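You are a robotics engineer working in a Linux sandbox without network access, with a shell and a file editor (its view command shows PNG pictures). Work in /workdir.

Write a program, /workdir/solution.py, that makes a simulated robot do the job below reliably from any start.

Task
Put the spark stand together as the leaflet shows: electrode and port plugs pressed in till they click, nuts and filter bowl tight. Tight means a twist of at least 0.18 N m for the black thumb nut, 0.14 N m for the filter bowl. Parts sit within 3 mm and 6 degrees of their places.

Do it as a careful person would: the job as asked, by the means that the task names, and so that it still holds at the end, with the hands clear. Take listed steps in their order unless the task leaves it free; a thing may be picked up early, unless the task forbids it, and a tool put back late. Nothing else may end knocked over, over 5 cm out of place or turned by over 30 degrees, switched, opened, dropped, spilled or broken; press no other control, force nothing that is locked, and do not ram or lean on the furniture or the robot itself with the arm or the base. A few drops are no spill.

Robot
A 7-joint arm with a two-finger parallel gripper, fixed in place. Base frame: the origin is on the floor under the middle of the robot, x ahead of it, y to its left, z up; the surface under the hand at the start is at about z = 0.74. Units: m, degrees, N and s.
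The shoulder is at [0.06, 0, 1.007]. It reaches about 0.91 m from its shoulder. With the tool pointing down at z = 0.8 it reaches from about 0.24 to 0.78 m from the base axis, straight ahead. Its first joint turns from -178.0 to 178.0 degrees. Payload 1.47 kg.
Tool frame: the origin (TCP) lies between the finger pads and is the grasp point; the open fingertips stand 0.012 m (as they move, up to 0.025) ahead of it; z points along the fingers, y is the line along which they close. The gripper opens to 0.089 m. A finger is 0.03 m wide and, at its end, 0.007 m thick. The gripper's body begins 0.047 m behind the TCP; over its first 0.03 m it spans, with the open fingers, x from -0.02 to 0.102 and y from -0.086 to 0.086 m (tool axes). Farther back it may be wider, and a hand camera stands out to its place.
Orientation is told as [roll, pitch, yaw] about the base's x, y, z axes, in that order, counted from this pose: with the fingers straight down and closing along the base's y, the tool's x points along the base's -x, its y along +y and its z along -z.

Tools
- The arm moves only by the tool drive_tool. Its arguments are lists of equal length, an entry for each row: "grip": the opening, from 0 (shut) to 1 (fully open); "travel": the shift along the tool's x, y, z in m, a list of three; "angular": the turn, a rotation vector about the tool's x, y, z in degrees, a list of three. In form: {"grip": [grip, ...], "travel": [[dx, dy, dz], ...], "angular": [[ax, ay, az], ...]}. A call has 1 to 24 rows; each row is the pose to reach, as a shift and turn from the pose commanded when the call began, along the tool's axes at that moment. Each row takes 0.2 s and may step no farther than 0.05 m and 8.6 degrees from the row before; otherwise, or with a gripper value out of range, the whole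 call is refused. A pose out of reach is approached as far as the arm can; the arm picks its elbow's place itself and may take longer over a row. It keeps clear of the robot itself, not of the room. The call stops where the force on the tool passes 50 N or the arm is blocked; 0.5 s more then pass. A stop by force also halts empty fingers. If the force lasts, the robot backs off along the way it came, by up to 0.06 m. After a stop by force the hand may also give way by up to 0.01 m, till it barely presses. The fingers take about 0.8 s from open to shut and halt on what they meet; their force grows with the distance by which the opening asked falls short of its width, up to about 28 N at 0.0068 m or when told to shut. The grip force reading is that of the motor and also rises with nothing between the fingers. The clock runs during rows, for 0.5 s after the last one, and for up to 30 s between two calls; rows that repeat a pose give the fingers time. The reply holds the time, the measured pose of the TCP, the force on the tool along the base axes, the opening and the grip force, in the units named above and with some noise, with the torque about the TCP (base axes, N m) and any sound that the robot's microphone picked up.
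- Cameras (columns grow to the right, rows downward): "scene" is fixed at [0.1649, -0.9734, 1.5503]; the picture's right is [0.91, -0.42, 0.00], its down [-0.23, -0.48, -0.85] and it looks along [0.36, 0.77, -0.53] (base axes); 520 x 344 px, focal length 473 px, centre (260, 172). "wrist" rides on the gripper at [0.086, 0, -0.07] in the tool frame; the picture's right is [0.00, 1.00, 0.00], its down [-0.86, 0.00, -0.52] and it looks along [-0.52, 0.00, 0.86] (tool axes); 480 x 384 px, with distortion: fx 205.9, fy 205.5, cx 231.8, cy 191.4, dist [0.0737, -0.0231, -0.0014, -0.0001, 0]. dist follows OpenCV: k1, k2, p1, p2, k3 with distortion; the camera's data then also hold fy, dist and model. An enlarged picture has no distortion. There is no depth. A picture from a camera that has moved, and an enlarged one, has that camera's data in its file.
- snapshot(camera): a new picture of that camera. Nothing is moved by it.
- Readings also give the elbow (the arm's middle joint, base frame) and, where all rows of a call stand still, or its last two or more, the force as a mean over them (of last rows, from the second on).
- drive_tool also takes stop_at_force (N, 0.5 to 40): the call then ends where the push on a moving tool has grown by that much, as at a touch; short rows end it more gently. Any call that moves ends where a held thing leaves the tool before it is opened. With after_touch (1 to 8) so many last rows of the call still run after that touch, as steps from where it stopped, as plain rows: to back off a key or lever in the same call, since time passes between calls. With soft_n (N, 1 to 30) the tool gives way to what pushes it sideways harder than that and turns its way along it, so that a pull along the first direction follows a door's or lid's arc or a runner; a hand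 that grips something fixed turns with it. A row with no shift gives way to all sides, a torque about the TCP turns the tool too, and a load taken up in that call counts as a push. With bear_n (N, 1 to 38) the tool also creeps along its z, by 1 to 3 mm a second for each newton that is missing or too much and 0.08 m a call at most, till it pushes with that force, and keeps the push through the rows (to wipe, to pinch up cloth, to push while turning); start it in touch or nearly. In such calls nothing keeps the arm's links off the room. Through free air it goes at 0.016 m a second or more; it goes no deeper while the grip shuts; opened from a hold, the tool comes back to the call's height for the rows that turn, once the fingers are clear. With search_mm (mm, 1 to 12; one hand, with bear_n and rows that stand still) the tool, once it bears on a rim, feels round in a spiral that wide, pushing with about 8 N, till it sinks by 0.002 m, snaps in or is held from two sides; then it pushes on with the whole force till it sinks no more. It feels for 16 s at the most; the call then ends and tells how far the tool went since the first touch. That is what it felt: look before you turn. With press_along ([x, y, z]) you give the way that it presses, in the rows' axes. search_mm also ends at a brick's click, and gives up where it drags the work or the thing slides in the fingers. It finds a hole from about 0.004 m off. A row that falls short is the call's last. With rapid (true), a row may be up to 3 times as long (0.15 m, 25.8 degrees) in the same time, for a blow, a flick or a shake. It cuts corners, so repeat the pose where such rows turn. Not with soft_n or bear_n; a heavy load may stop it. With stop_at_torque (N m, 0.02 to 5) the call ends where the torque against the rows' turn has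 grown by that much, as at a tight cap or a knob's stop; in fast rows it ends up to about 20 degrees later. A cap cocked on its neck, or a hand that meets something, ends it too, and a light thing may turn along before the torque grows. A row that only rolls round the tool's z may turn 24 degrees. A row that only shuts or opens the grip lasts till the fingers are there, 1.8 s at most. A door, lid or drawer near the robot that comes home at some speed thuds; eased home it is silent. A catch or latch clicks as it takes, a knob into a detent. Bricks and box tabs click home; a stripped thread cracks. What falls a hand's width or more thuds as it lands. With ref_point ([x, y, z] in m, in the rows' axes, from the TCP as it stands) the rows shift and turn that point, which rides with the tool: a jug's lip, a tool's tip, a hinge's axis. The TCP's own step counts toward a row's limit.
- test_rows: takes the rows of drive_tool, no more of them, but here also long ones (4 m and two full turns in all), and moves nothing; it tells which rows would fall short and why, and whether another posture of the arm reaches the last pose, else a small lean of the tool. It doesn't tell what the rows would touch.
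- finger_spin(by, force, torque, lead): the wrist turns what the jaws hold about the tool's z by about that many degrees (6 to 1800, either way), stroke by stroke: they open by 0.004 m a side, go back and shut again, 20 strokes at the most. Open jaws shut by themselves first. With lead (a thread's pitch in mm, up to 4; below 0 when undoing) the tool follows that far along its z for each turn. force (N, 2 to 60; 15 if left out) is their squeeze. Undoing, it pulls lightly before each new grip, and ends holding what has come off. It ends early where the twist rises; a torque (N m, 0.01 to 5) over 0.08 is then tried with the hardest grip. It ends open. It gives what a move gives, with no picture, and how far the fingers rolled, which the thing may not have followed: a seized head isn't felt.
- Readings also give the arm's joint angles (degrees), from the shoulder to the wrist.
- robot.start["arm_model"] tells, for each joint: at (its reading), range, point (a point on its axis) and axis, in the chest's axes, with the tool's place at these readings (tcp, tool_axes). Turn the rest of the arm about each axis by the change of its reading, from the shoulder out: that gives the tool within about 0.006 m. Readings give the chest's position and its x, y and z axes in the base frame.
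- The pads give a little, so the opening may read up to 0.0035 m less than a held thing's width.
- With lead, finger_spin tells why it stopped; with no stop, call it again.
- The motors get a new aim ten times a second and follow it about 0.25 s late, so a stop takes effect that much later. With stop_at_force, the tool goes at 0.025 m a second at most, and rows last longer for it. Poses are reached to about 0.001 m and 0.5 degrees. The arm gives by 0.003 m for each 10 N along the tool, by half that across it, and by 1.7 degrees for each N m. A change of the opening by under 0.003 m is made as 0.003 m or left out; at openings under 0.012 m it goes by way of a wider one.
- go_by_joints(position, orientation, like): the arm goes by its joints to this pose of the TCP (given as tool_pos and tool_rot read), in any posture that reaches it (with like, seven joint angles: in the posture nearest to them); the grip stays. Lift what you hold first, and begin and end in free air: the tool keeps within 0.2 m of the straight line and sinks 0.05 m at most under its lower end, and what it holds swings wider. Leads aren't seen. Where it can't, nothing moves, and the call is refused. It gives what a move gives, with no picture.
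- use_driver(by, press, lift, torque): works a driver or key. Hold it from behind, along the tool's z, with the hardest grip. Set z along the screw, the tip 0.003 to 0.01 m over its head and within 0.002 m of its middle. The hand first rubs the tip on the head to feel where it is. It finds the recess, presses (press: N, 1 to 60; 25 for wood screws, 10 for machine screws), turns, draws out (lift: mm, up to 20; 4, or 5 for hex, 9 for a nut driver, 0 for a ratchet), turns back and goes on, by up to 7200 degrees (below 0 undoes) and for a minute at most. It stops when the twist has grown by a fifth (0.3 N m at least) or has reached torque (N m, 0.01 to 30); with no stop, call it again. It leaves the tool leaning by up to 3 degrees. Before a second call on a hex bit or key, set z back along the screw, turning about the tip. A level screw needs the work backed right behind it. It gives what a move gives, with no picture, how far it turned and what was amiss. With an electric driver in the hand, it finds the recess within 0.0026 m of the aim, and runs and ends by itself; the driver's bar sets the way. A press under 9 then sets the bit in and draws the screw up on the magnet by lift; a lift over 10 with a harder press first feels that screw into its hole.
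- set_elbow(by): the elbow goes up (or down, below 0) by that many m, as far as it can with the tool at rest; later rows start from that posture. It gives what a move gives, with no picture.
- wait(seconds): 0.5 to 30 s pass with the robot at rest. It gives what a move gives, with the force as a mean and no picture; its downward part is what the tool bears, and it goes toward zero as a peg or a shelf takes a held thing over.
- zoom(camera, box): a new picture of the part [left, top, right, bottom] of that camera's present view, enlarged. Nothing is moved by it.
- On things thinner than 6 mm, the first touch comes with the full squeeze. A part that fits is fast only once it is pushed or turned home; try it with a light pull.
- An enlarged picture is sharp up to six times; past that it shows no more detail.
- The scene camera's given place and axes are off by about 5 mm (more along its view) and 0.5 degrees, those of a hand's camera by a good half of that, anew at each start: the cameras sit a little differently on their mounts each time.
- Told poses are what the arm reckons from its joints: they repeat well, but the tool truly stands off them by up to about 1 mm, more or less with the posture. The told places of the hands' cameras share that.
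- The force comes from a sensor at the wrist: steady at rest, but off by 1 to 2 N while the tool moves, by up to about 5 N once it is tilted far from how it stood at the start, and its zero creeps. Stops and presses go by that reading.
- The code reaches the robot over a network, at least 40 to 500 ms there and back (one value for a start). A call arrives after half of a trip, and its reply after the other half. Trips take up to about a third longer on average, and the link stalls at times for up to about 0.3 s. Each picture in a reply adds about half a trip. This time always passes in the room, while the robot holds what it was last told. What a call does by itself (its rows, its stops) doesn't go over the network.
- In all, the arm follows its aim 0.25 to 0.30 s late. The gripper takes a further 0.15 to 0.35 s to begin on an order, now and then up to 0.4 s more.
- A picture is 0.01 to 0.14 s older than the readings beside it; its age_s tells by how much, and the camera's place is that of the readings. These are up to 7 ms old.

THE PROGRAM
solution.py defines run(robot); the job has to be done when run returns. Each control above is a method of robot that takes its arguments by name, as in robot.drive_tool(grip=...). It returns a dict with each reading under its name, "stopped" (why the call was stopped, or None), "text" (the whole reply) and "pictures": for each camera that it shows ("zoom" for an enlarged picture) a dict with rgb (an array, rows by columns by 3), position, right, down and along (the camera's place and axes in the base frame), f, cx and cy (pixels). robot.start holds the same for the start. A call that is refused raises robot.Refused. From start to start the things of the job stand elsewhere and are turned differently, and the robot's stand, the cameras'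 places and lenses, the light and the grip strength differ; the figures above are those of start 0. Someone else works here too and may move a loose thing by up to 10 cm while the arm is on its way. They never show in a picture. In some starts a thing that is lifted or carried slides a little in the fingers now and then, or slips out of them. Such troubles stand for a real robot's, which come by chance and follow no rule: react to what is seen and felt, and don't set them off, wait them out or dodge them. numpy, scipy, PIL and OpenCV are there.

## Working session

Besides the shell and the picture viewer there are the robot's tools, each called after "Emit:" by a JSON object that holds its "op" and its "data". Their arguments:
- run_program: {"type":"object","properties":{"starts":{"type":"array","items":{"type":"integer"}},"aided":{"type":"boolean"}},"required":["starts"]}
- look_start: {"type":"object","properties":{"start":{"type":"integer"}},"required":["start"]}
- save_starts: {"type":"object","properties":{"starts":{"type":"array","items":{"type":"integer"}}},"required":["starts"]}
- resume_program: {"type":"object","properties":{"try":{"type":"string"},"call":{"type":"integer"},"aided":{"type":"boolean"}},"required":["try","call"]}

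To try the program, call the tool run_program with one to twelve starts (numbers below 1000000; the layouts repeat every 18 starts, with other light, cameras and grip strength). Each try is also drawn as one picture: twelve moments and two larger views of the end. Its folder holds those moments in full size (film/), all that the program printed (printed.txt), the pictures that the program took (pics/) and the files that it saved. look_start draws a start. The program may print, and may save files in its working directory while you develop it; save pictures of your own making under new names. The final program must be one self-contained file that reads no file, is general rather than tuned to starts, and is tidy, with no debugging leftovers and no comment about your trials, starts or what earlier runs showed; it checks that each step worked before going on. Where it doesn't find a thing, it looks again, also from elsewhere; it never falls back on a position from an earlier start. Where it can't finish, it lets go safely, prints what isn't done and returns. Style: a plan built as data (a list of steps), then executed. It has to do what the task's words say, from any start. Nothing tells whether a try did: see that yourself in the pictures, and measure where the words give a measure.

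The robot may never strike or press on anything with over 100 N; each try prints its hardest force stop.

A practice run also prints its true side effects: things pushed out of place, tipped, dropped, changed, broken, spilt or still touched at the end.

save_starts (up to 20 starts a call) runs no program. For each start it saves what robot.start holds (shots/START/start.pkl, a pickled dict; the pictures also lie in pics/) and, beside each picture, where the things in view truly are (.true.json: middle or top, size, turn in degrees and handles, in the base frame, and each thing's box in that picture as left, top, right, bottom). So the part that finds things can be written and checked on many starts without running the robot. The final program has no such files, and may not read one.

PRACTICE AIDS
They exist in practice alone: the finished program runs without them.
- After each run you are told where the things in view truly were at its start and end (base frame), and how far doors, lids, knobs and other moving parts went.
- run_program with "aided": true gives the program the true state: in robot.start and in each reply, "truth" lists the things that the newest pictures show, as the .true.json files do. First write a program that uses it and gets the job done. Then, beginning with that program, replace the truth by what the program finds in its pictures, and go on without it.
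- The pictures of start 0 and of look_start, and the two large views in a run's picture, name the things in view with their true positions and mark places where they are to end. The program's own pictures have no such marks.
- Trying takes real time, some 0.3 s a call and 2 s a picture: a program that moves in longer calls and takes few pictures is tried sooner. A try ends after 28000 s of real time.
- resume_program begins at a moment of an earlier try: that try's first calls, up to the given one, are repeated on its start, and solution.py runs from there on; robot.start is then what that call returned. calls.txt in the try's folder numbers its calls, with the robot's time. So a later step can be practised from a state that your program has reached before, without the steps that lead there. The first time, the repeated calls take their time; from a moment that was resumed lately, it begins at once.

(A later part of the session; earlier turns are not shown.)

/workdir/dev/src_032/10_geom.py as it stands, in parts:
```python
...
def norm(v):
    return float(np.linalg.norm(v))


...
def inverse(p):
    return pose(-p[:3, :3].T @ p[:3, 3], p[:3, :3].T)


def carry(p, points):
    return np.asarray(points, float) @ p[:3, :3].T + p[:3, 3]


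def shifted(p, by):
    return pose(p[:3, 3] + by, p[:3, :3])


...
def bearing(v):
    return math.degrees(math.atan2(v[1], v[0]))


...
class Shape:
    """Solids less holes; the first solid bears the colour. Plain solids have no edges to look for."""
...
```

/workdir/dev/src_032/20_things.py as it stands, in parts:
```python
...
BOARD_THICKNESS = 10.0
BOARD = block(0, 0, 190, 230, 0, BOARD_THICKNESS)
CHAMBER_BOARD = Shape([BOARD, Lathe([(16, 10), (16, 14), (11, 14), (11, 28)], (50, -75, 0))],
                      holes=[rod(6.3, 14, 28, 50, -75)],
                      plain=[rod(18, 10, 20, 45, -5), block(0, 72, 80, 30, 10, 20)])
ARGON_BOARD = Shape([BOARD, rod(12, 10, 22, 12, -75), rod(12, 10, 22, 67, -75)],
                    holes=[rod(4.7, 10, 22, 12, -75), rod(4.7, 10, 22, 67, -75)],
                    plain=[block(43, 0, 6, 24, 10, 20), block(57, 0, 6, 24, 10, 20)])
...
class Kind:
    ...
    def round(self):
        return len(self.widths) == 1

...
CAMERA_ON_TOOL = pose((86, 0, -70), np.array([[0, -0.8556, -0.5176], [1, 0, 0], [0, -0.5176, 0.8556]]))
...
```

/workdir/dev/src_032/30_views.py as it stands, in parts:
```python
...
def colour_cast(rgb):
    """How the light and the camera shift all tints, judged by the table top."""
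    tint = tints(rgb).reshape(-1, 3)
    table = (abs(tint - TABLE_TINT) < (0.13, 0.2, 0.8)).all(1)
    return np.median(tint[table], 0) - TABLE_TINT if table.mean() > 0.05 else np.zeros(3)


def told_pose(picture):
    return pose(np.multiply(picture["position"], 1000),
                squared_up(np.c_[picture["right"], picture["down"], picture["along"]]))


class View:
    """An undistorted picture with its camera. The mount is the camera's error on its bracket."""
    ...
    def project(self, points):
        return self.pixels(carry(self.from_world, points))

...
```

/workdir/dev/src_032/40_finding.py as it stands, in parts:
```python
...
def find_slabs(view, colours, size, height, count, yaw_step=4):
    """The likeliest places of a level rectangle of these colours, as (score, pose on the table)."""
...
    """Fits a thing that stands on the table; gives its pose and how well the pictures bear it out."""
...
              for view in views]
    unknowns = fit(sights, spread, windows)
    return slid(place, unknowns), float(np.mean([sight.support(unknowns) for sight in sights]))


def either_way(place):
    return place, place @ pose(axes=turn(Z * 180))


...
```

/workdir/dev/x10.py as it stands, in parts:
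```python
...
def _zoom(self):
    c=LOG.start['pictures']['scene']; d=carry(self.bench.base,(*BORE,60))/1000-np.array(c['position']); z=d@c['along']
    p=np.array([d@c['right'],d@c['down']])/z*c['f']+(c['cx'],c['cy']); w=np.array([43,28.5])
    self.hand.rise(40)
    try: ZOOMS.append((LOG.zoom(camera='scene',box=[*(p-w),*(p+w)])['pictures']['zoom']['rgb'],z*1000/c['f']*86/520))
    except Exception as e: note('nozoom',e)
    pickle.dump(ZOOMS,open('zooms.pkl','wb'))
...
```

```bash
cd /workdir; sed -n 1,90p src/40_finding.py; ls runs/040_start53/pics | head -12; grep -h '^# move' runs/0{17,32,40}_start*/log.txt | wc -l; for d in runs/0{17,32,40}_start*; do awk '/===== sample/{f=1} /===== black/{f=0} f' $d/log.txt | grep '^# move' | head -1 | cut -c8- | tr -d ' \n'; echo -n "(${d: -2}) "; done
```

```text
# ---------------------------------------------------------------------------
# Finding things in pictures.
# ---------------------------------------------------------------------------

def level_grid(centre, half, cell, height):
    ticks = np.arange(-half, half + cell / 2, cell)
    x, y = np.meshgrid(centre[0] + ticks, centre[1] + ticks)
    return np.dstack([x, y, np.full(x.shape, height)])


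def find_slabs(view, colours, size, height, count, yaw_step=4):
    """The likeliest places of a level rectangle of these colours, as (score, pose on the table)."""
    cell, rim = 4.0, 12.0
    grid = level_grid(view.eye, 620, cell, TABLE_HEIGHT + height)
    picture, _ = view.overhead(colours, grid)
    offsets = level_grid((0, 0), cell * math.ceil((norm(size) / 2 + rim) / cell), cell, 0)
    scores = []
    for yaw in range(0, 180, yaw_step):
        beyond = (abs(offsets @ turn(Z * yaw))[..., :2] - np.divide(size, 2)).max(-1)
        inside, around = (-beyond / cell + 0.5).clip(0, 1), (beyond > cell / 2) & (beyond < rim)
        kernel = (inside / inside.sum() - around / around.sum()).astype(np.float32)
        scores.append(cv2.filter2D(picture, -1, kernel, borderType=cv2.BORDER_CONSTANT))
    best, yaws, found = np.max(scores, 0), np.argmax(scores, 0) * yaw_step, []
    for _ in range(count):
        at = np.unravel_index(best.argmax(), best.shape)
        found.append((float(best[at]), pose(grid[at] - Z * height, turn(Z * yaws[at]))))
        best[np.linalg.norm(grid - grid[at], axis=-1) < min(size)] = 0
    return found


def slid(place, unknowns):
    """A pose shifted by three unknowns and turned about the vertical by the fourth."""
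    return nudged(place, np.r_[unknowns[:3], 0, 0, unknowns[3]])


def fit_standing(shape, place, views, windows, spread=(15, 15, 0.7, 5), **hindrances):
    """Fits a thing that stands on the table; gives its pose and how well the pictures bear it out."""
    sights = [Sight(shape, view, lambda u, view=view: (slid(place, u), view.camera), **hindrances)
              for view in views]
    unknowns = fit(sights, spread, windows)
    return slid(place, unknowns), float(np.mean([sight.support(unknowns) for sight in sights]))


def either_way(place):
    return place, place @ pose(axes=turn(Z * 180))


def find_base(view, cover):
    """The pose of the base, or None."""
    slabs = find_slabs(view, ("olive", "copper", "brass"), (250, 140), 16, 3)
    fits = [fit_standing(BASE, place, [view], (8, 5, 3, 2), cover=cover)
            for score, rough in slabs if score > 0.35 for place in either_way(rough)]
    note("slabs", [round(found[1], 2) for found in fits])
    base, support = max(fits, key=lambda found: found[1], default=(None, 0))
    return base if support > 0.4 else None


def find_boards(view, close_up):
    """Shapes and poses of the boards; close_up takes an enlarged picture of a point."""
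    boards = []
    for score, rough in find_slabs(view, ("wood",), (190, 230), BOARD_THICKNESS, 2):
        if score > 0.3:
            views = [view, close_up(rough[:3, 3], 400)]
            level, _ = fit_standing(Shape([BOARD]), rough, views, (10, 6, 4, 2))
            choices = [(shape, place) for shape in (CHAMBER_BOARD, ARGON_BOARD) for place in either_way(level)]
            boards.append(max(choices, key=lambda choice: fit_standing(
                Shape(choice[0].solids[1:], choice[0].holes), choice[1], views[1:], (4, 3, 2), (3, 3, 0.5, 1))[1]))
    return boards


def find_leaflet(view):
    """The pose of the leaflet's lower edge, or None."""
    score, rough = find_slabs(view, ("white",), (SHEET_SIZE[0], 8), 6, 1, yaw_step=2)[0]
    return max(either_way(rough), key=lambda place: place[:2, 1] @ place[:2, 3]) if score > 0.35 else None


def calibrate(views, base, cover):
    """The camera's error on its bracket and the pose of the base, from views all round the base."""
    def mount(unknowns):
        return pose(unknowns[4:7], turn(unknowns[7:]))

    sights = [Sight(BASE, view, lambda u, view=view: (slid(base, u), view.told @ mount(u)), cover) for view in views]
    spread = (15, 15, 0.4, 5, 4, 4, 4, 0.5, 0.5, 0.5)
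    rough = fit(sights, spread, (20, 15, 10, 6, 4), "copper")
    unknowns = fit(sights, spread, (4, 3, 2, 1.4, 1, 0.7, 0.5), start=rough)
    return mount(unknowns), slid(base, unknowns), min(sight.support(unknowns) for sight in sights)


@dataclass(eq=False)
000_scene.json
000_scene.png
000_wrist.json
000_wrist.png
004_zoom.json
004_zoom.png
006_zoom.json
006_zoom.png
009_zoom.json
009_zoom.png
011_zoom.json
011_zoom.png
314
-30[30,14,5](15) 0[0,3,3](16) 0[0,6,3](17) 0[0,14,6](36) 0[0,14,6](38) 0[0,2,6](40) 0[0,3,3](41) 0[0,3,4](42) 0[0,14,3](44) 0[0,10,0](49) 0[0,14,6](36) 0[0,3,4](37) -30[28,6,5](39) 0[0,2,3](43) -30[28,6,5](45) 0[0,3,0](46) 0[0,3,3](47) 0[0,3,4](48) 0[0,14,6](36) 0[0,3,4](37) 0[0,2,4](50) -30[30,14,5](51) 0[0,3,1](52) 0[24,6,0](53) 0[0,15,3](54) 0[0,3,1](55) 0[0,14,6](56) -30[28,6,5](57) 
```

```bash
cd /workdir; cat > dev/t20.py <<'EOF'
import json,glob,sys,numpy as np
from PIL import Image
src=''.join(open(f).read() for f in sorted(glob.glob('src/*.py')))
def note(*a): pass
exec(src)
def load(f):
    d=json.load(open(f)); d['rgb']=np.array(Image.open(f[:-5]+'.png').convert('RGB')); return d
for run in sys.argv[1:]:
    fs=sorted(glob.glob(f'runs/{run}/pics/*_zoom.json'))[:5]; pics=[load(f) for f in fs]
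    L=open(f'runs/{run}/log.txt').read().split('\n'); k=0
    zs=[l for l in L[:14] if ' zoom ' in l]
    full=[i for i,l in enumerate(zs) if '[0.0, 0.0, 480.0, 384.0]' in l]; i=full[-1]
    cast=colour_cast(pics[0]['rgb'])
    V=[View(p,told_pose(p)@inverse(CAMERA_ON_TOOL),88.9,np.eye(4),cast) for p in pics]
    view=V[i]; ups=iter(V[i+1:]); out=[]
    for score,rough in find_slabs(view,("wood",),(190,230),BOARD_THICKNESS,2):
        views=[view,next(ups)]
        level,s=fit_standing(Shape([BOARD]),rough,views,(10,6,4,2))
        ch=[(shape,place) for shape in (CHAMBER_BOARD,ARGON_BOARD) for place in either_way(level)]
        sc=[round(fit_standing(Shape(c[0].solids[1:],c[0].holes),c[1],views[1:],(4,3,2),(3,3,0.5,1))[1],2) for c in ch]
        out.append(f"{score:.2f} {level[:2,3].round()} {bearing(level[:3,0]):.0f} {s:.2f} {sc}")
    print(run[-7:],' | '.join(out))
EOF
head -9 runs/040_start53/log.txt | cut -c1-90; python3 dev/t20.py 040_start53 040_start51 040_start57 040_start36 032_start39 032_start45
```

```text
1 5.4 drive {'n': 24, 'g': 88.7, 'd': [-253.6, 296.4, -57.3]} -> [459.8, -12.1, 1127.7] [0
2 6.7 drive {'n': 3, 'g': 88.7, 'd': [9.1, -13.6, 1.9]} -> [469.9, 0.3, 1130.3] [0.1, 28.0
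3 zoom {'camera': 'wrist', 'box': [0.0, 0.0, 480.0, 384.0]}
# slabs [0.26, 0.38]
4 9.2 drive {'n': 7, 'g': 88.7, 'd': [-25.0, -160.7, -13.3]} -> [441.9, 160.7, 1129.7] [-0
5 zoom {'camera': 'wrist', 'box': [0.0, 0.0, 480.0, 384.0]}
# slabs []
6 12.6 drive {'n': 12, 'g': 88.7, 'd': [-96.9, 302.1, -51.9]} -> [441.4, -161.4, 1130.1] [
7 zoom {'camera': 'wrist', 'box': [0.0, 0.0, 480.0, 384.0]}Traceback (most recent call last):
  File "/workdir/dev/t20.py", line 17, in <module>
    views=[view,next(ups)]
                ~~~~^^^^^
StopIteration
```

```bash
cd /workdir; sed -i 's/\[:5\]; pics/[:9]; pics/; s/L\[:14\]/L[:24]/' dev/t20.py; python3 dev/t20.py 040_start53 040_start51 040_start57 040_start36 032_start39 032_start45 2>&1 | tail -8
```

```text
start53 0.78 [ 204. -697.] 45 0.57 [0.02, 0.13, 0.0, 0.69] | 0.72 [ 554. -360.] 45 0.48 [0.11, 0.3, 0.13, 0.08]
start51 0.79 [ 641. -197.] 91 0.58 [0.01, 0.13, 0.01, 0.65] | 0.68 [644. 343.] 95 0.76 [0.1, 0.63, 0.1, 0.19]
start57 0.80 [ 642. -202.] 90 0.69 [0.0, 0.14, 0.0, 0.65] | 0.69 [640. 324.] 90 0.80 [0.09, 0.62, 0.11, 0.17]
start36 0.73 [ 641. -249.] 90 0.74 [0.0, 0.12, 0.04, 0.58] | 0.67 [635. 282.] 89 0.78 [0.1, 0.58, 0.09, 0.13]
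start39 0.81 [ 642. -201.] 90 0.80 [0.0, 0.11, 0.0, 0.84] | 0.72 [644. 322.] 90 0.86 [0.08, 0.67, 0.11, 0.19]
start45 0.77 [639. 318.] 91 0.51 [0.09, 0.71, 0.12, 0.19] | 0.72 [ 641. -200.] 90 0.71 [0.0, 0.18, 0.0, 0.86]
```

```bash
cd /workdir; cat >> dev/t20.py <<'EOF'
    if len(sys.argv)==2:
        ims=[]
        for v in views:
            im=v.rgb.copy(); c=carry(level,np.array([[-95,-115,10],[95,-115,10],[95,115,10],[-95,115,10.]])); cv2.polylines(im,[np.rint(v.project(c)).astype(np.int32)],True,(255,0,0),1); ims.append(im)
        Image.fromarray(np.hstack(ims)).save('dev/z.png')
EOF
python3 dev/t20.py 040_start53
```

```text
start53 0.78 [ 204. -697.] 45 0.57 [0.02, 0.13, 0.0, 0.69] | 0.72 [ 554. -360.] 45 0.48 [0.11, 0.3, 0.13, 0.08]
```

View /workdir/dev/z.png

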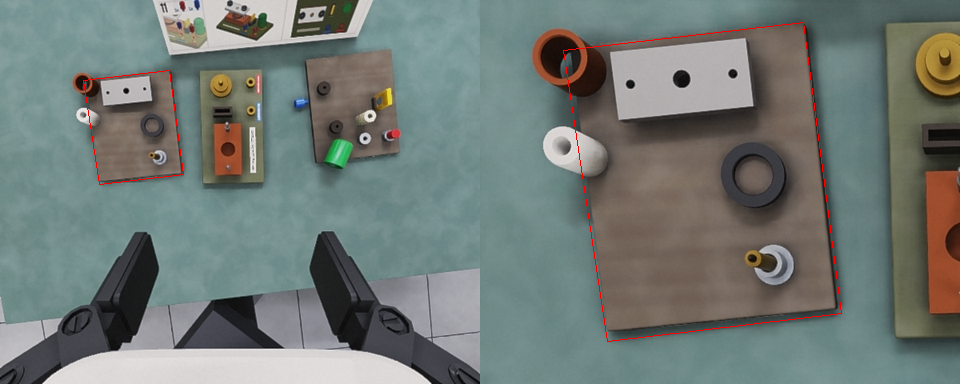

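```bash
cd /workdir; cat > dev/t21.py <<'EOF'
import json,glob,sys,numpy as np
from PIL import Image
src=''.join(open(f).read() for f in sorted(glob.glob('src/*.py')))
def note(*a): pass
exec(src)
def load(f):
    d=json.load(open(f)); d['rgb']=np.array(Image.open(f[:-5]+'.png').convert('RGB')); return d
def truth(n):
    out={}
    for f in glob.glob(f'shots/{n%18}/pics/*.true.json'):
        d=json.load(open(f)); d=d['things'] if isinstance(d,dict) else d
        for t in d:
            if 'board' in t['name']: out[t['name']]=np.array(t['centre'][:2])*1000
    return list(out.values())
for run in sorted(sum((glob.glob('runs/%s_start*'%r) for r in sys.argv[1:]),[])):
    fs=sorted(glob.glob(f'{run}/pics/*_zoom.json'))[:9]; pics=[load(f) for f in fs]
    L=open(f'{run}/log.txt').read().split('\n')
    zs=[l for l in L[:24] if ' zoom ' in l]
    i=[i for i,l in enumerate(zs) if '[0.0, 0.0, 480.0, 384.0]' in l][-1]
    cast=colour_cast(pics[0]['rgb'])
    V=[View(p,told_pose(p)@inverse(CAMERA_ON_TOOL),88.9,np.eye(4),cast) for p in pics]
    view=V[i]; ups=iter(V[i+1:]); out=[]; T=truth(int(run.split('start')[1]))
    for score,rough in find_slabs(view,("wood",),(190,230),BOARD_THICKNESS,2):
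        views=[view,next(ups)]
        err=lambda p:min([norm(p[:2,3]-t) for t in T]+[99])
        a,s=fit_standing(Shape([BOARD]),rough,views,(10,6,4,2))
        b,s2=max((fit_standing(Shape([BOARD]),shifted(rough,(x,y,0)),views,(5,3,2)) for x in (-7,0,7) for y in (-7,0,7)),key=lambda f:f[1])
        out.append(f"{err(rough):.0f} {err(a):.0f}({s:.2f}) {err(b):.0f}({s2:.2f})")
    print(run[-2:],' | '.join(out),end=' || ')
EOF
time python3 dev/t21.py 017 032 040
```

```text
15 5 4(0.76) 4(0.75) | 99 99(0.85) 99(0.85) || 16 99 99(0.49) 99(0.50) | 99 99(0.58) 99(0.58) || 17 99 99(0.71) 99(0.72) | 6 7(0.41) 6(0.64) || 36 99 99(0.73) 99(0.73) | 5 5(0.76) 5(0.77) || 38 7 5(0.76) 5(0.76) | 99 99(0.81) 99(0.81) || 40 5 3(0.65) 3(0.65) | 99 99(0.53) 99(0.53) || 41 3 3(0.67) 3(0.66) | 99 99(0.49) 99(0.49) || 42 5 3(0.60) 5(0.60) | 99 99(0.85) 99(0.84) || 44 99 99(0.76) 99(0.77) | 6 6(0.58) 4(0.67) || 49 7 7(0.59) 7(0.56) | 99 99(0.76) 99(0.76) || 36 99 99(0.74) 99(0.74) | 5 5(0.78) 5(0.78) || 37 3 1(0.87) 1(0.87) | 99 99(0.84) 99(0.84) || 39 99 99(0.80) 99(0.80) | 1 4(0.86) 4(0.86) || 43 99 99(0.82) 99(0.82) | 99 99(0.56) 99(0.79) || 45 99 99(0.51) 99(0.66) | 1 1(0.71) 1(0.71) || 46 99 99(0.51) 99(0.47) | 99 99(0.60) 99(0.59) || 47 99 99(0.57) 99(0.57) | 99 99(0.78) 99(0.72) || 48 3 4(0.77) 4(0.77) | 99 99(0.81) 99(0.81) || 36 99 99(0.74) 99(0.74) | 5 5(0.78) 5(0.79) || 37 3 1(0.86) 1(0.87) | 99 99(0.84) 99(0.84) || 50 6 6(0.59) 5(0.56) | 99 99(0.58) 99(0.58) || 51 5 3(0.58) 3(0.58) | 99 99(0.76) 99(0.77) || 52 99 99(0.57) 99(0.58) | 99 99(0.61) 99(0.67) || 53 99 99(0.57) 99(0.58) | 11 13(0.48) 10(0.59) || 54 99 99(0.71) 99(0.71) | 7 5(0.57) 2(0.74) || 55 1 1(0.81) 1(0.81) | 99 99(0.57) 99(0.78) || 56 3 3(0.76) 4(0.76) | 99 99(0.83) 99(0.83) || 57 99 99(0.69) 99(0.69) | 5 4(0.80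) 4(0.81) || 
real	0m19.599s
user	0m19.087s
sys	0m0.283s
```

```bash
cd /workdir; ls; wc -l src/*; cat b.sh; cat dev/sub.py
```

```text
__pycache__
b.sh
dev
pics
runs
shots
show.py
solution.py
src
start0
    13 src/00_head.py
   188 src/10_geom.py
   116 src/20_things.py
   235 src/30_views.py
   307 src/40_finding.py
   320 src/50_arm.py
   235 src/60_bench.py
   118 src/70_grasps.py
   154 src/80_work.py
    72 src/85_threads.py
   396 src/90_plan.py
  2154 total
cd /workdir; cat src/*.py dev/log.py dev/$1.py > solution.py; python3 -m py_compile solution.py
def sub(f,a,b,n=1):
    f='/workdir/src/'+f if '/' not in f else f
    s=open(f).read(); assert s.count(a)>=1,(f,a); open(f,'w').write(s.replace(a,b) if n==0 else s.replace(a,b,n))
```

```bash
cd /workdir; cat src/90_plan.py
```

```text
# ---------------------------------------------------------------------------
# The plan, and carrying it out.
# ---------------------------------------------------------------------------

@dataclass(frozen=True)
class Click:
    """Press on the part's shoulder, at this height over its foot, with the fingers this far apart."""

    shoulder: float
    opening: int


@dataclass(frozen=True)
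class Screw:
    """Run the part down a thread of this length and pitch, until it is this far short of home."""

    thread: float
    pitch: float
    short: float


@dataclass(frozen=True)
class Fit:
    """One part to fit. Heights are those of the part's foot over the table."""

    kind: Kind
    at: tuple               # its place on the base
    mouth: float            # where it first meets its seat
    home: float             # where it ends
    drop: float = 0.0       # how far over its seat it is let go, to leave room for the fingertips
    push: tuple = None      # a sideways push on the base that takes up its play before it is let go
    click: Click = None
    screw: Screw = None

    @property
    def rest(self):
        """Where it comes to rest under its own weight."""
        return self.home + (self.screw.thread if self.screw else 1.0 if self.click else 0.0)

    def __str__(self):
        return f"fit the {self.kind.name}"


@dataclass(frozen=True)
class Tighten:
    """Screwed parts to turn up by turns, through rising twists, until each holds the twist it needs (N m)."""

    fits: tuple
    twists: tuple
    needs: float

    def __str__(self):
        return "tighten the " + self.fits[0].kind.name + "s" * (len(self.fits) > 1)


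@dataclass(frozen=True)
class TakeOff:
    """A fitted part to take off again and put aside."""

    fit: Fit

    def __str__(self):
        return f"take off the {self.fit.kind.name}"


# The nuts drag the plate sideways as they bite, the way that the leading one turns, and the ring under it
# would then lever the electrode out. So the first nut leads, and the plate is set on that side beforehand.
FIT_NUTS = (Fit(NUT, STUDS[0], mouth=95.5, home=77, screw=Screw(thread=6, pitch=1, short=0.3)),
            Fit(NUT, STUDS[1], mouth=95.5, home=77, screw=Screw(thread=6, pitch=1, short=0.38)))
FIT_ELECTRODE = Fit(ELECTRODE, BORE, mouth=56, home=23, click=Click(shoulder=45, opening=8))
FIT_BOWL = Fit(BOWL, FILTER_HEAD, mouth=67, home=24, screw=Screw(thread=6, pitch=2, short=0.3))
CLOSE_CHAMBER = [
    Fit(CHAMBER_RING, BORE, mouth=56, home=45),
    Fit(PLATE, BORE, mouth=95.5, home=69, push=(0, -2)),
    *FIT_NUTS,
    Tighten(FIT_NUTS, twists=(0.1, 0.35), needs=0.18),
]
PLAN = [
    Fit(INSULATOR, BORE, mouth=40, home=22),
    FIT_ELECTRODE,
    Fit(SEAL, BORE, mouth=56, home=40, drop=3),
    *CLOSE_CHAMBER,
    Fit(SLIDE, SLOT, mouth=36, home=18),
    Fit(CARTRIDGE, FILTER_HEAD, mouth=43, home=31),
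    FIT_BOWL,
    Tighten((FIT_BOWL,), twists=(0.24,), needs=0.14),
    Fit(BLUE_PLUG, PORT_IN, mouth=28.2, home=18, click=Click(shoulder=28, opening=0)),
    Fit(RED_PLUG, PORT_OUT, mouth=28.2, home=18, click=Click(shoulder=28, opening=0)),
]
REWORKS = 3
ATTEMPTS = 9
CLOSE_ENOUGH = 1.8


class Fitter:
    """Does the steps of the plan."""

    def __init__(self, robot, plan):
        self.arm = Arm(robot)
        self.eye = Eye(self.arm)
        self.bench = Bench(self.eye, [step.kind for step in plan if isinstance(step, Fit)])
        self.hand = Hand(self.bench)
        self.last_seen = None

    def look_round(self):
        self.bench.surveyed = False
        self.bench.find_fixed_things()
        self.bench.calibrate()
        self.bench.survey([place[:3, 3] for _, place in self.bench.boards])
        self.bench.surveyed = True

    def seat(self, step, height):
        return self.bench.base @ pose((*step.at, height))

    def in_seat(self, step, part):
        """Whether a part stands in its seat, if not yet home."""
        local = inverse(self.bench.base) @ part.place
        return (norm(local[:2, 3] - step.at) < 2.5 and local[2, 3] < step.rest + 2.2
                and attitude_gap(step.kind, local, np.eye(4)) < 8)

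    def fetch(self, step):
        """Gets the part into the hand in a grasp that fits it, standing it up first if need be.

        Gives the hand's stance at the seat, or None if the part is there already.
        """
        kind, hand = step.kind, self.hand
        for _ in range(5):
            part = self.bench.locate(kind, self.last_seen)
            note("found", part.middle.round(1), round(part.tilt), round(part.merit, 2))
            if self.in_seat(step, part):
                return None
            relief = self.bench.relief(without=part)
            taking = Reach(self.arm, equivalents(kind, part.place), relief, (18, 11, 7))
            seating = Reach(self.arm, equivalents(kind, self.seat(step, step.rest + step.drop)), relief, (12, 7))
            move = plan_move(kind, taking, seating, hand.trusted(SEATING.get(kind, SLIGHT)))
            if move:
                note("move", move[0].slant, [round(m.cost) for m in move])
                hand.take(part, *move[:2])
                return move[2]
            move = hand.plan_turning(part, taking, relief)
            note("turn", move[0].slant, [round(m.cost) for m in move])
            hand.take(part, *move[:2])
            hand.set_down(move[0], move[2])
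        raise Setback(f"the {kind.name} would not stand up")

    def sight_base(self, step):
        """The pose of the base, fitted to a picture from where the hand is if enough of it shows there."""
        hand, bench = self.hand, self.bench
        view = self.eye.picture(self.seat(step, step.home)[:3, 3], 210)
        blocked = None
        if hand.kind:
            blocked = cv2.dilate(view.silhouette(hand.kind.shape.pieces, view.from_world @ view.tool @ hand.held),
                                 np.ones((11, 11)))
        cover = Relief(bench.assembly(), bench.table)
        if len(Sight(BASE, view, lambda _: (bench.base, view.camera), cover, blocked).samples(None)[0]) < 80:
            note("unseen")
            return bench.base
        base, support = fit_standing(BASE, bench.base, [view], (2.5, 1.6, 1.1, 0.8, 0.6), (2, 2, 0.5, 1),
                                     cover=cover, blocked=blocked)
        note("base", (carry(base, (*step.at, 0)) - carry(bench.base, (*step.at, 0))).round(1),
             round(bearing(base[:3, 0]) - bearing(bench.base[:3, 0]), 2), round(support, 2))
        if support < 0.35:
            bench.surveyed = False
            raise Setback("the base is not where it was")
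        return base

    def drift(self, step):
        """How far the seat, as seen from here, is off its known place."""
        return carry(self.sight_base(step), (*step.at, 0)) - self.seat(step, 0)[:3, 3]

    def insert(self, step, stance):
        """Brings the held part over its seat, lines it up by eye, lowers it and lets go."""
        arm, hand = self.arm, self.hand
        depth = step.mouth - step.rest - step.drop
        arm.travel(shifted(stance.tool, Z * (depth + 9)), self.bench.relief(), hand.load())
        for attempt in range(4):
            hand.see_held()
            seat = self.sight_base(step) @ pose((*step.at, step.rest + step.drop))
            goal = hand.tool_for(seat, stance.tool)
            foot = carry(inverse(goal), seat[:3, 3])
            arm.line_up(shifted(goal, Z * (depth + 3)), foot)
            note("miss", (carry(arm.tool, foot) - seat[:3, 3])[:2].round(2))
            if self.lower(goal[2, 3]) < max(depth - 8, CLOSE_ENOUGH) and hand.holding():
                if step.push:
                    for move in (2 * Z, self.bench.base[:3, :2] @ step.push, -2 * Z):
                        arm.glide(shifted(arm.aim, move))
                        note("push", arm.force)
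                return hand.let_go(stance.opening)
            hand.rise(goal[2, 3] + depth + 9 - arm.tool[2, 3])
        raise Setback(f"the {step.kind.name} would not go into its place")

    def lower(self, level):
        """Lowers the tool to a level, easing the part in where it catches; tells how far it fell short."""
        arm = self.arm
        arm.line(shifted(arm.aim, Z * (level - 3 - arm.aim[2, 3])), step=1.5, stop_at_force=4)
        note("left", round(arm.tool[2, 3] - level, 1))
        searched = False
        while arm.tool[2, 3] > level + CLOSE_ENOUGH and self.hand.holding():
            before = arm.tool[2, 3]
            arm.bear(5, soft_n=1.5)
            note("eased", round(arm.tool[2, 3] - level, 1))
            if arm.tool[2, 3] > before - 1:
                if searched:
                    break
                arm.bear(8, search_mm=3)
                note("searched", round(arm.tool[2, 3] - level, 1))
                searched = True
        return arm.tool[2, 3] - level

    def stance_over(self, step, part, held, opening):
        """The handiest pose of the hand on the axis of a part that stands in its seat."""
        relief = self.bench.relief(without=part)
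        places = equivalents(step.kind, self.seat(step, step.rest))
        stance = Reach(self.arm, places, relief, (0,)).best(Grasp(held, opening, 0, 0))
        if stance is None:
            raise Setback(f"the fingers cannot get at the {step.kind.name}")
        return stance

    def clicked(self):
        """Whether a part was heard to snap home in this step, and not to pop out since."""
        return self.arm.heard.rfind("snap") > self.arm.heard.rfind("pop")

    def popped(self):
        """Whether a part was heard to pop out in this step, and not to snap home since."""
        return self.arm.heard.rfind("pop") > self.arm.heard.rfind("snap")

    def press_home(self, step, part):
        """Presses on the part with the fingertips, harder and harder, until it clicks."""
        arm, click = self.arm, step.click
        tips = pose((click.shoulder + fingertip(click.opening)) * Z, TOOL_DOWN)
        stance = self.stance_over(step, part, inverse(tips), click.opening)
        self.hand.hover(part, stance)
        goal = shifted(stance.tool, self.drift(step))
        arm.line_up(shifted(goal, 9 * Z))
        arm.line(shifted(arm.aim, -12 * Z), step=1.5, stop_at_force=4)
        note("touch", round(arm.tool[2, 3] - goal[2, 3], 1))
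        if abs(arm.tool[2, 3] - goal[2, 3]) > 3:
            raise Setback(f"the {step.kind.name} does not stand right in its seat")
        for force in (12, 20, 27, 33, 38, 38):
            arm.bear(force, soft_n=3)
            note("press", force, round(arm.tool[2, 3] - goal[2, 3], 1), arm.force, arm.heard)
            if self.clicked():
                break
        arm.bear(1, soft_n=2)
        arm.set_grip(click.opening + 8)
        self.hand.rise(20)
        if not self.clicked():
            raise Setback(f"the {step.kind.name} did not click")

    def stance_round(self, step, part):
        """Goes over a part that is on its thread; gives the stance from which to turn it."""
        grasp = grasps(step.kind, 0)[0]
        stance = self.stance_over(step, part, grasp.held, round(grasp.width + 12))
        self.hand.hover(part, stance)
        height = part.place[2, 3] - self.seat(step, step.rest)[2, 3]
        return replace(stance, tool=shifted(stance.tool, self.drift(step) + Z * height))

    def run_down(self, step, part):
        """Spins the part down its thread, stopping just short so that it does not yet clamp anything."""
        screw = step.screw
        height = part.place[2, 3] - self.seat(step, step.home)[2, 3]
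        left = 360 * (screw.thread - screw.short if height > screw.thread - 1 else height - 1) / screw.pitch
        self.hand.descend(self.stance_round(step, part).tool)
        dev_total(part)
        self.arm.spin(max(left, 0), screw.pitch, torque=0.2)
        note("spun", dev_total(part, left))

    def run_up(self, step, part):
        """Undoes a part till it rests loose on the start of its thread."""
        screw, stance = step.screw, self.stance_round(step, part)
        Knob(self.hand, part, stance).slacken()
        self.arm.line_up(stance.tool)
        self.arm.spin(-360 * (screw.thread + 1) / screw.pitch, screw.pitch, torque=0.5)
        self.arm.set_grip(stance.opening)
        part.place = self.seat(step, step.rest)

    def tighten(self, step):
        """Turns the parts up by turns, so that they pull down evenly, and tries what each then holds."""
        note("=====", "tighten", step.fits[0].kind.name)
        parts = [Part(fit.kind, self.seat(fit, fit.home)) for fit in step.fits]
        knobs = [Knob(self.hand, part, self.stance_round(fit, part)) for fit, part in zip(step.fits, parts)]
        for twist, rounds in zip(step.twists, (12, 4)):
            loose = knobs
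            for _ in range(rounds):
                loose = [knob for knob in loose if not knob.stroke(twist)]
        if not all(knob.holds(step.needs, step.twists[-1]) for knob in knobs):
            for knob in knobs:
                knob.slacken()
            raise Setback(f"a twist of {step.needs} N m is not held")

    def check_seated(self, step, part, highest):
        """Looks at the seat, to make sure that the part stands in it, and no higher than it should."""
        self.hand.rise(20)
        top = self.seat(step, step.home + step.kind.height)[:3, 3]
        views = self.eye.look(top, 2 * step.kind.shape.reach + 50, 150, self.bench.relief(), 2)
        for view in views:
            keep("seat", view, kind=step.kind.name, base=self.bench.base)
        fits = [fit_standing(step.kind.shape, self.seat(step, height), views, (1.6, 1.1, 0.8, 0.6),
                             (0.5, 0.5, 2, 0.5), cover=self.bench.relief(without=part))
                for height in np.arange(step.home, step.rest + 5, 2.0)]
        place, support = max(fits, key=lambda found: found[1])
        note("seat", (inverse(self.seat(step, step.home)) @ place)[:3, 3].round(1), round(support, 2))
        if support > 0.45:
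            part.place = place
        if support <= 0.45 or not step.home - 2.5 < place[2, 3] - self.bench.table < highest:
            raise Setback(f"the {step.kind.name} does not sit right in its place")

    def fit_part(self, step):
        """Fits a part, from wherever it is now."""
        note("=====", step.kind.name)
        stance = self.fetch(step)
        part = self.insert(step, stance) if stance else next(
            part for part in self.bench.known(step.kind) if self.in_seat(step, part))
        self.last_seen = part.middle
        if step.screw or step.click:
            self.check_seated(step, part, step.rest + 2.8)
            (self.run_down if step.screw else self.press_home)(step, part)
        self.check_seated(step, part, step.home + 2.2)
        self.bench.loose.remove(part)
        self.bench.wanted.remove(step.kind)
        self.bench.fitted.append(Part(step.kind, pose((*step.at, step.home))))
        self.last_seen = None

    def take_off(self, step):
        """Takes a part out of its seat, if it is still there, and stands it on the table."""
        fit = step.fit
        note("=====", "off", fit.kind.name)
        for part in self.bench.known(fit.kind):
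            if self.in_seat(fit, part):
                if fit.screw and part.place[2, 3] < self.seat(fit, fit.rest - 1)[2, 3]:
                    self.run_up(fit, part)
                grasp = grasps(fit.kind, 0)[0]
                self.hand.take(part, grasp, self.stance_round(fit, part))
                self.hand.put_aside()

    def rework(self, done):
        """The steps that open the chamber, press the electrode in anew and close the chamber again."""
        closing = [step for step in CLOSE_CHAMBER if step in done]
        fits = [step for step in closing if isinstance(step, Fit)]
        for fit in [FIT_ELECTRODE] + fits:
            self.bench.fitted = [part for part in self.bench.fitted
                                 if part.kind is not fit.kind or norm(part.place[:2, 3] - fit.at) > 1]
            self.bench.loose.append(Part(fit.kind, self.seat(fit, fit.home), 1.0))
            self.bench.wanted.append(fit.kind)
        return [TakeOff(fit) for fit in reversed(fits)] + [FIT_ELECTRODE] + closing

    def free_hand(self):
        """Leaves the hand empty and clear of things, whatever it was doing."""
        arm, hand = self.arm, self.hand
        arm.lose_aim()
        hand.rise(60 if hand.holding() else 30)
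        if hand.holding():
            hand.put_aside()
        elif hand.kind:
            self.last_seen, hand.kind = hand.lost_at(), None

    def persist(self, step):
        """Does a step, starting afresh after each setback; tells whether it got done."""
        self.arm.heard, self.hand.slants_used = "", []
        for attempt in range(ATTEMPTS):
            try:
                if attempt:
                    self.free_hand()
                if not self.bench.surveyed or attempt in (3, 6):
                    self.look_round()
                {Fit: self.fit_part, Tighten: self.tighten, TakeOff: self.take_off}[type(step)](step)
                return True
            except (Setback, self.arm.robot.Refused) as setback:
                print(f"Setback in the step to {step}: {setback}")
                note("SETBACK", setback)
        return False

    def stand_back(self):
        """Lets go of whatever is still held and lifts the hand well clear."""
        for _ in range(2):
            with contextlib.suppress(Setback, self.arm.robot.Refused):
                self.free_hand()
        self.arm.set_grip(FULL_OPENING if self.hand.kind else self.arm.grip)
        self.hand.rise(TABLE_HEIGHT + 220 - self.arm.tool[2, 3])


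def run(robot):
    fitter, left, done, reworks = Fitter(robot, PLAN), list(PLAN), [], 0
    while left and fitter.persist(left[0]):
        done.append(left.pop(0))
        print("Done:", done[-1])
        if fitter.popped() and FIT_ELECTRODE in done:
            print("The electrode was heard to pop out.")
            left = fitter.rework(done) + left
            done, reworks = [step for step in done if step not in left], reworks + 1
            if reworks > REWORKS:
                break
    fitter.stand_back()
    if left:
        print("Not done:", ", ".join(map(str, left)))
```

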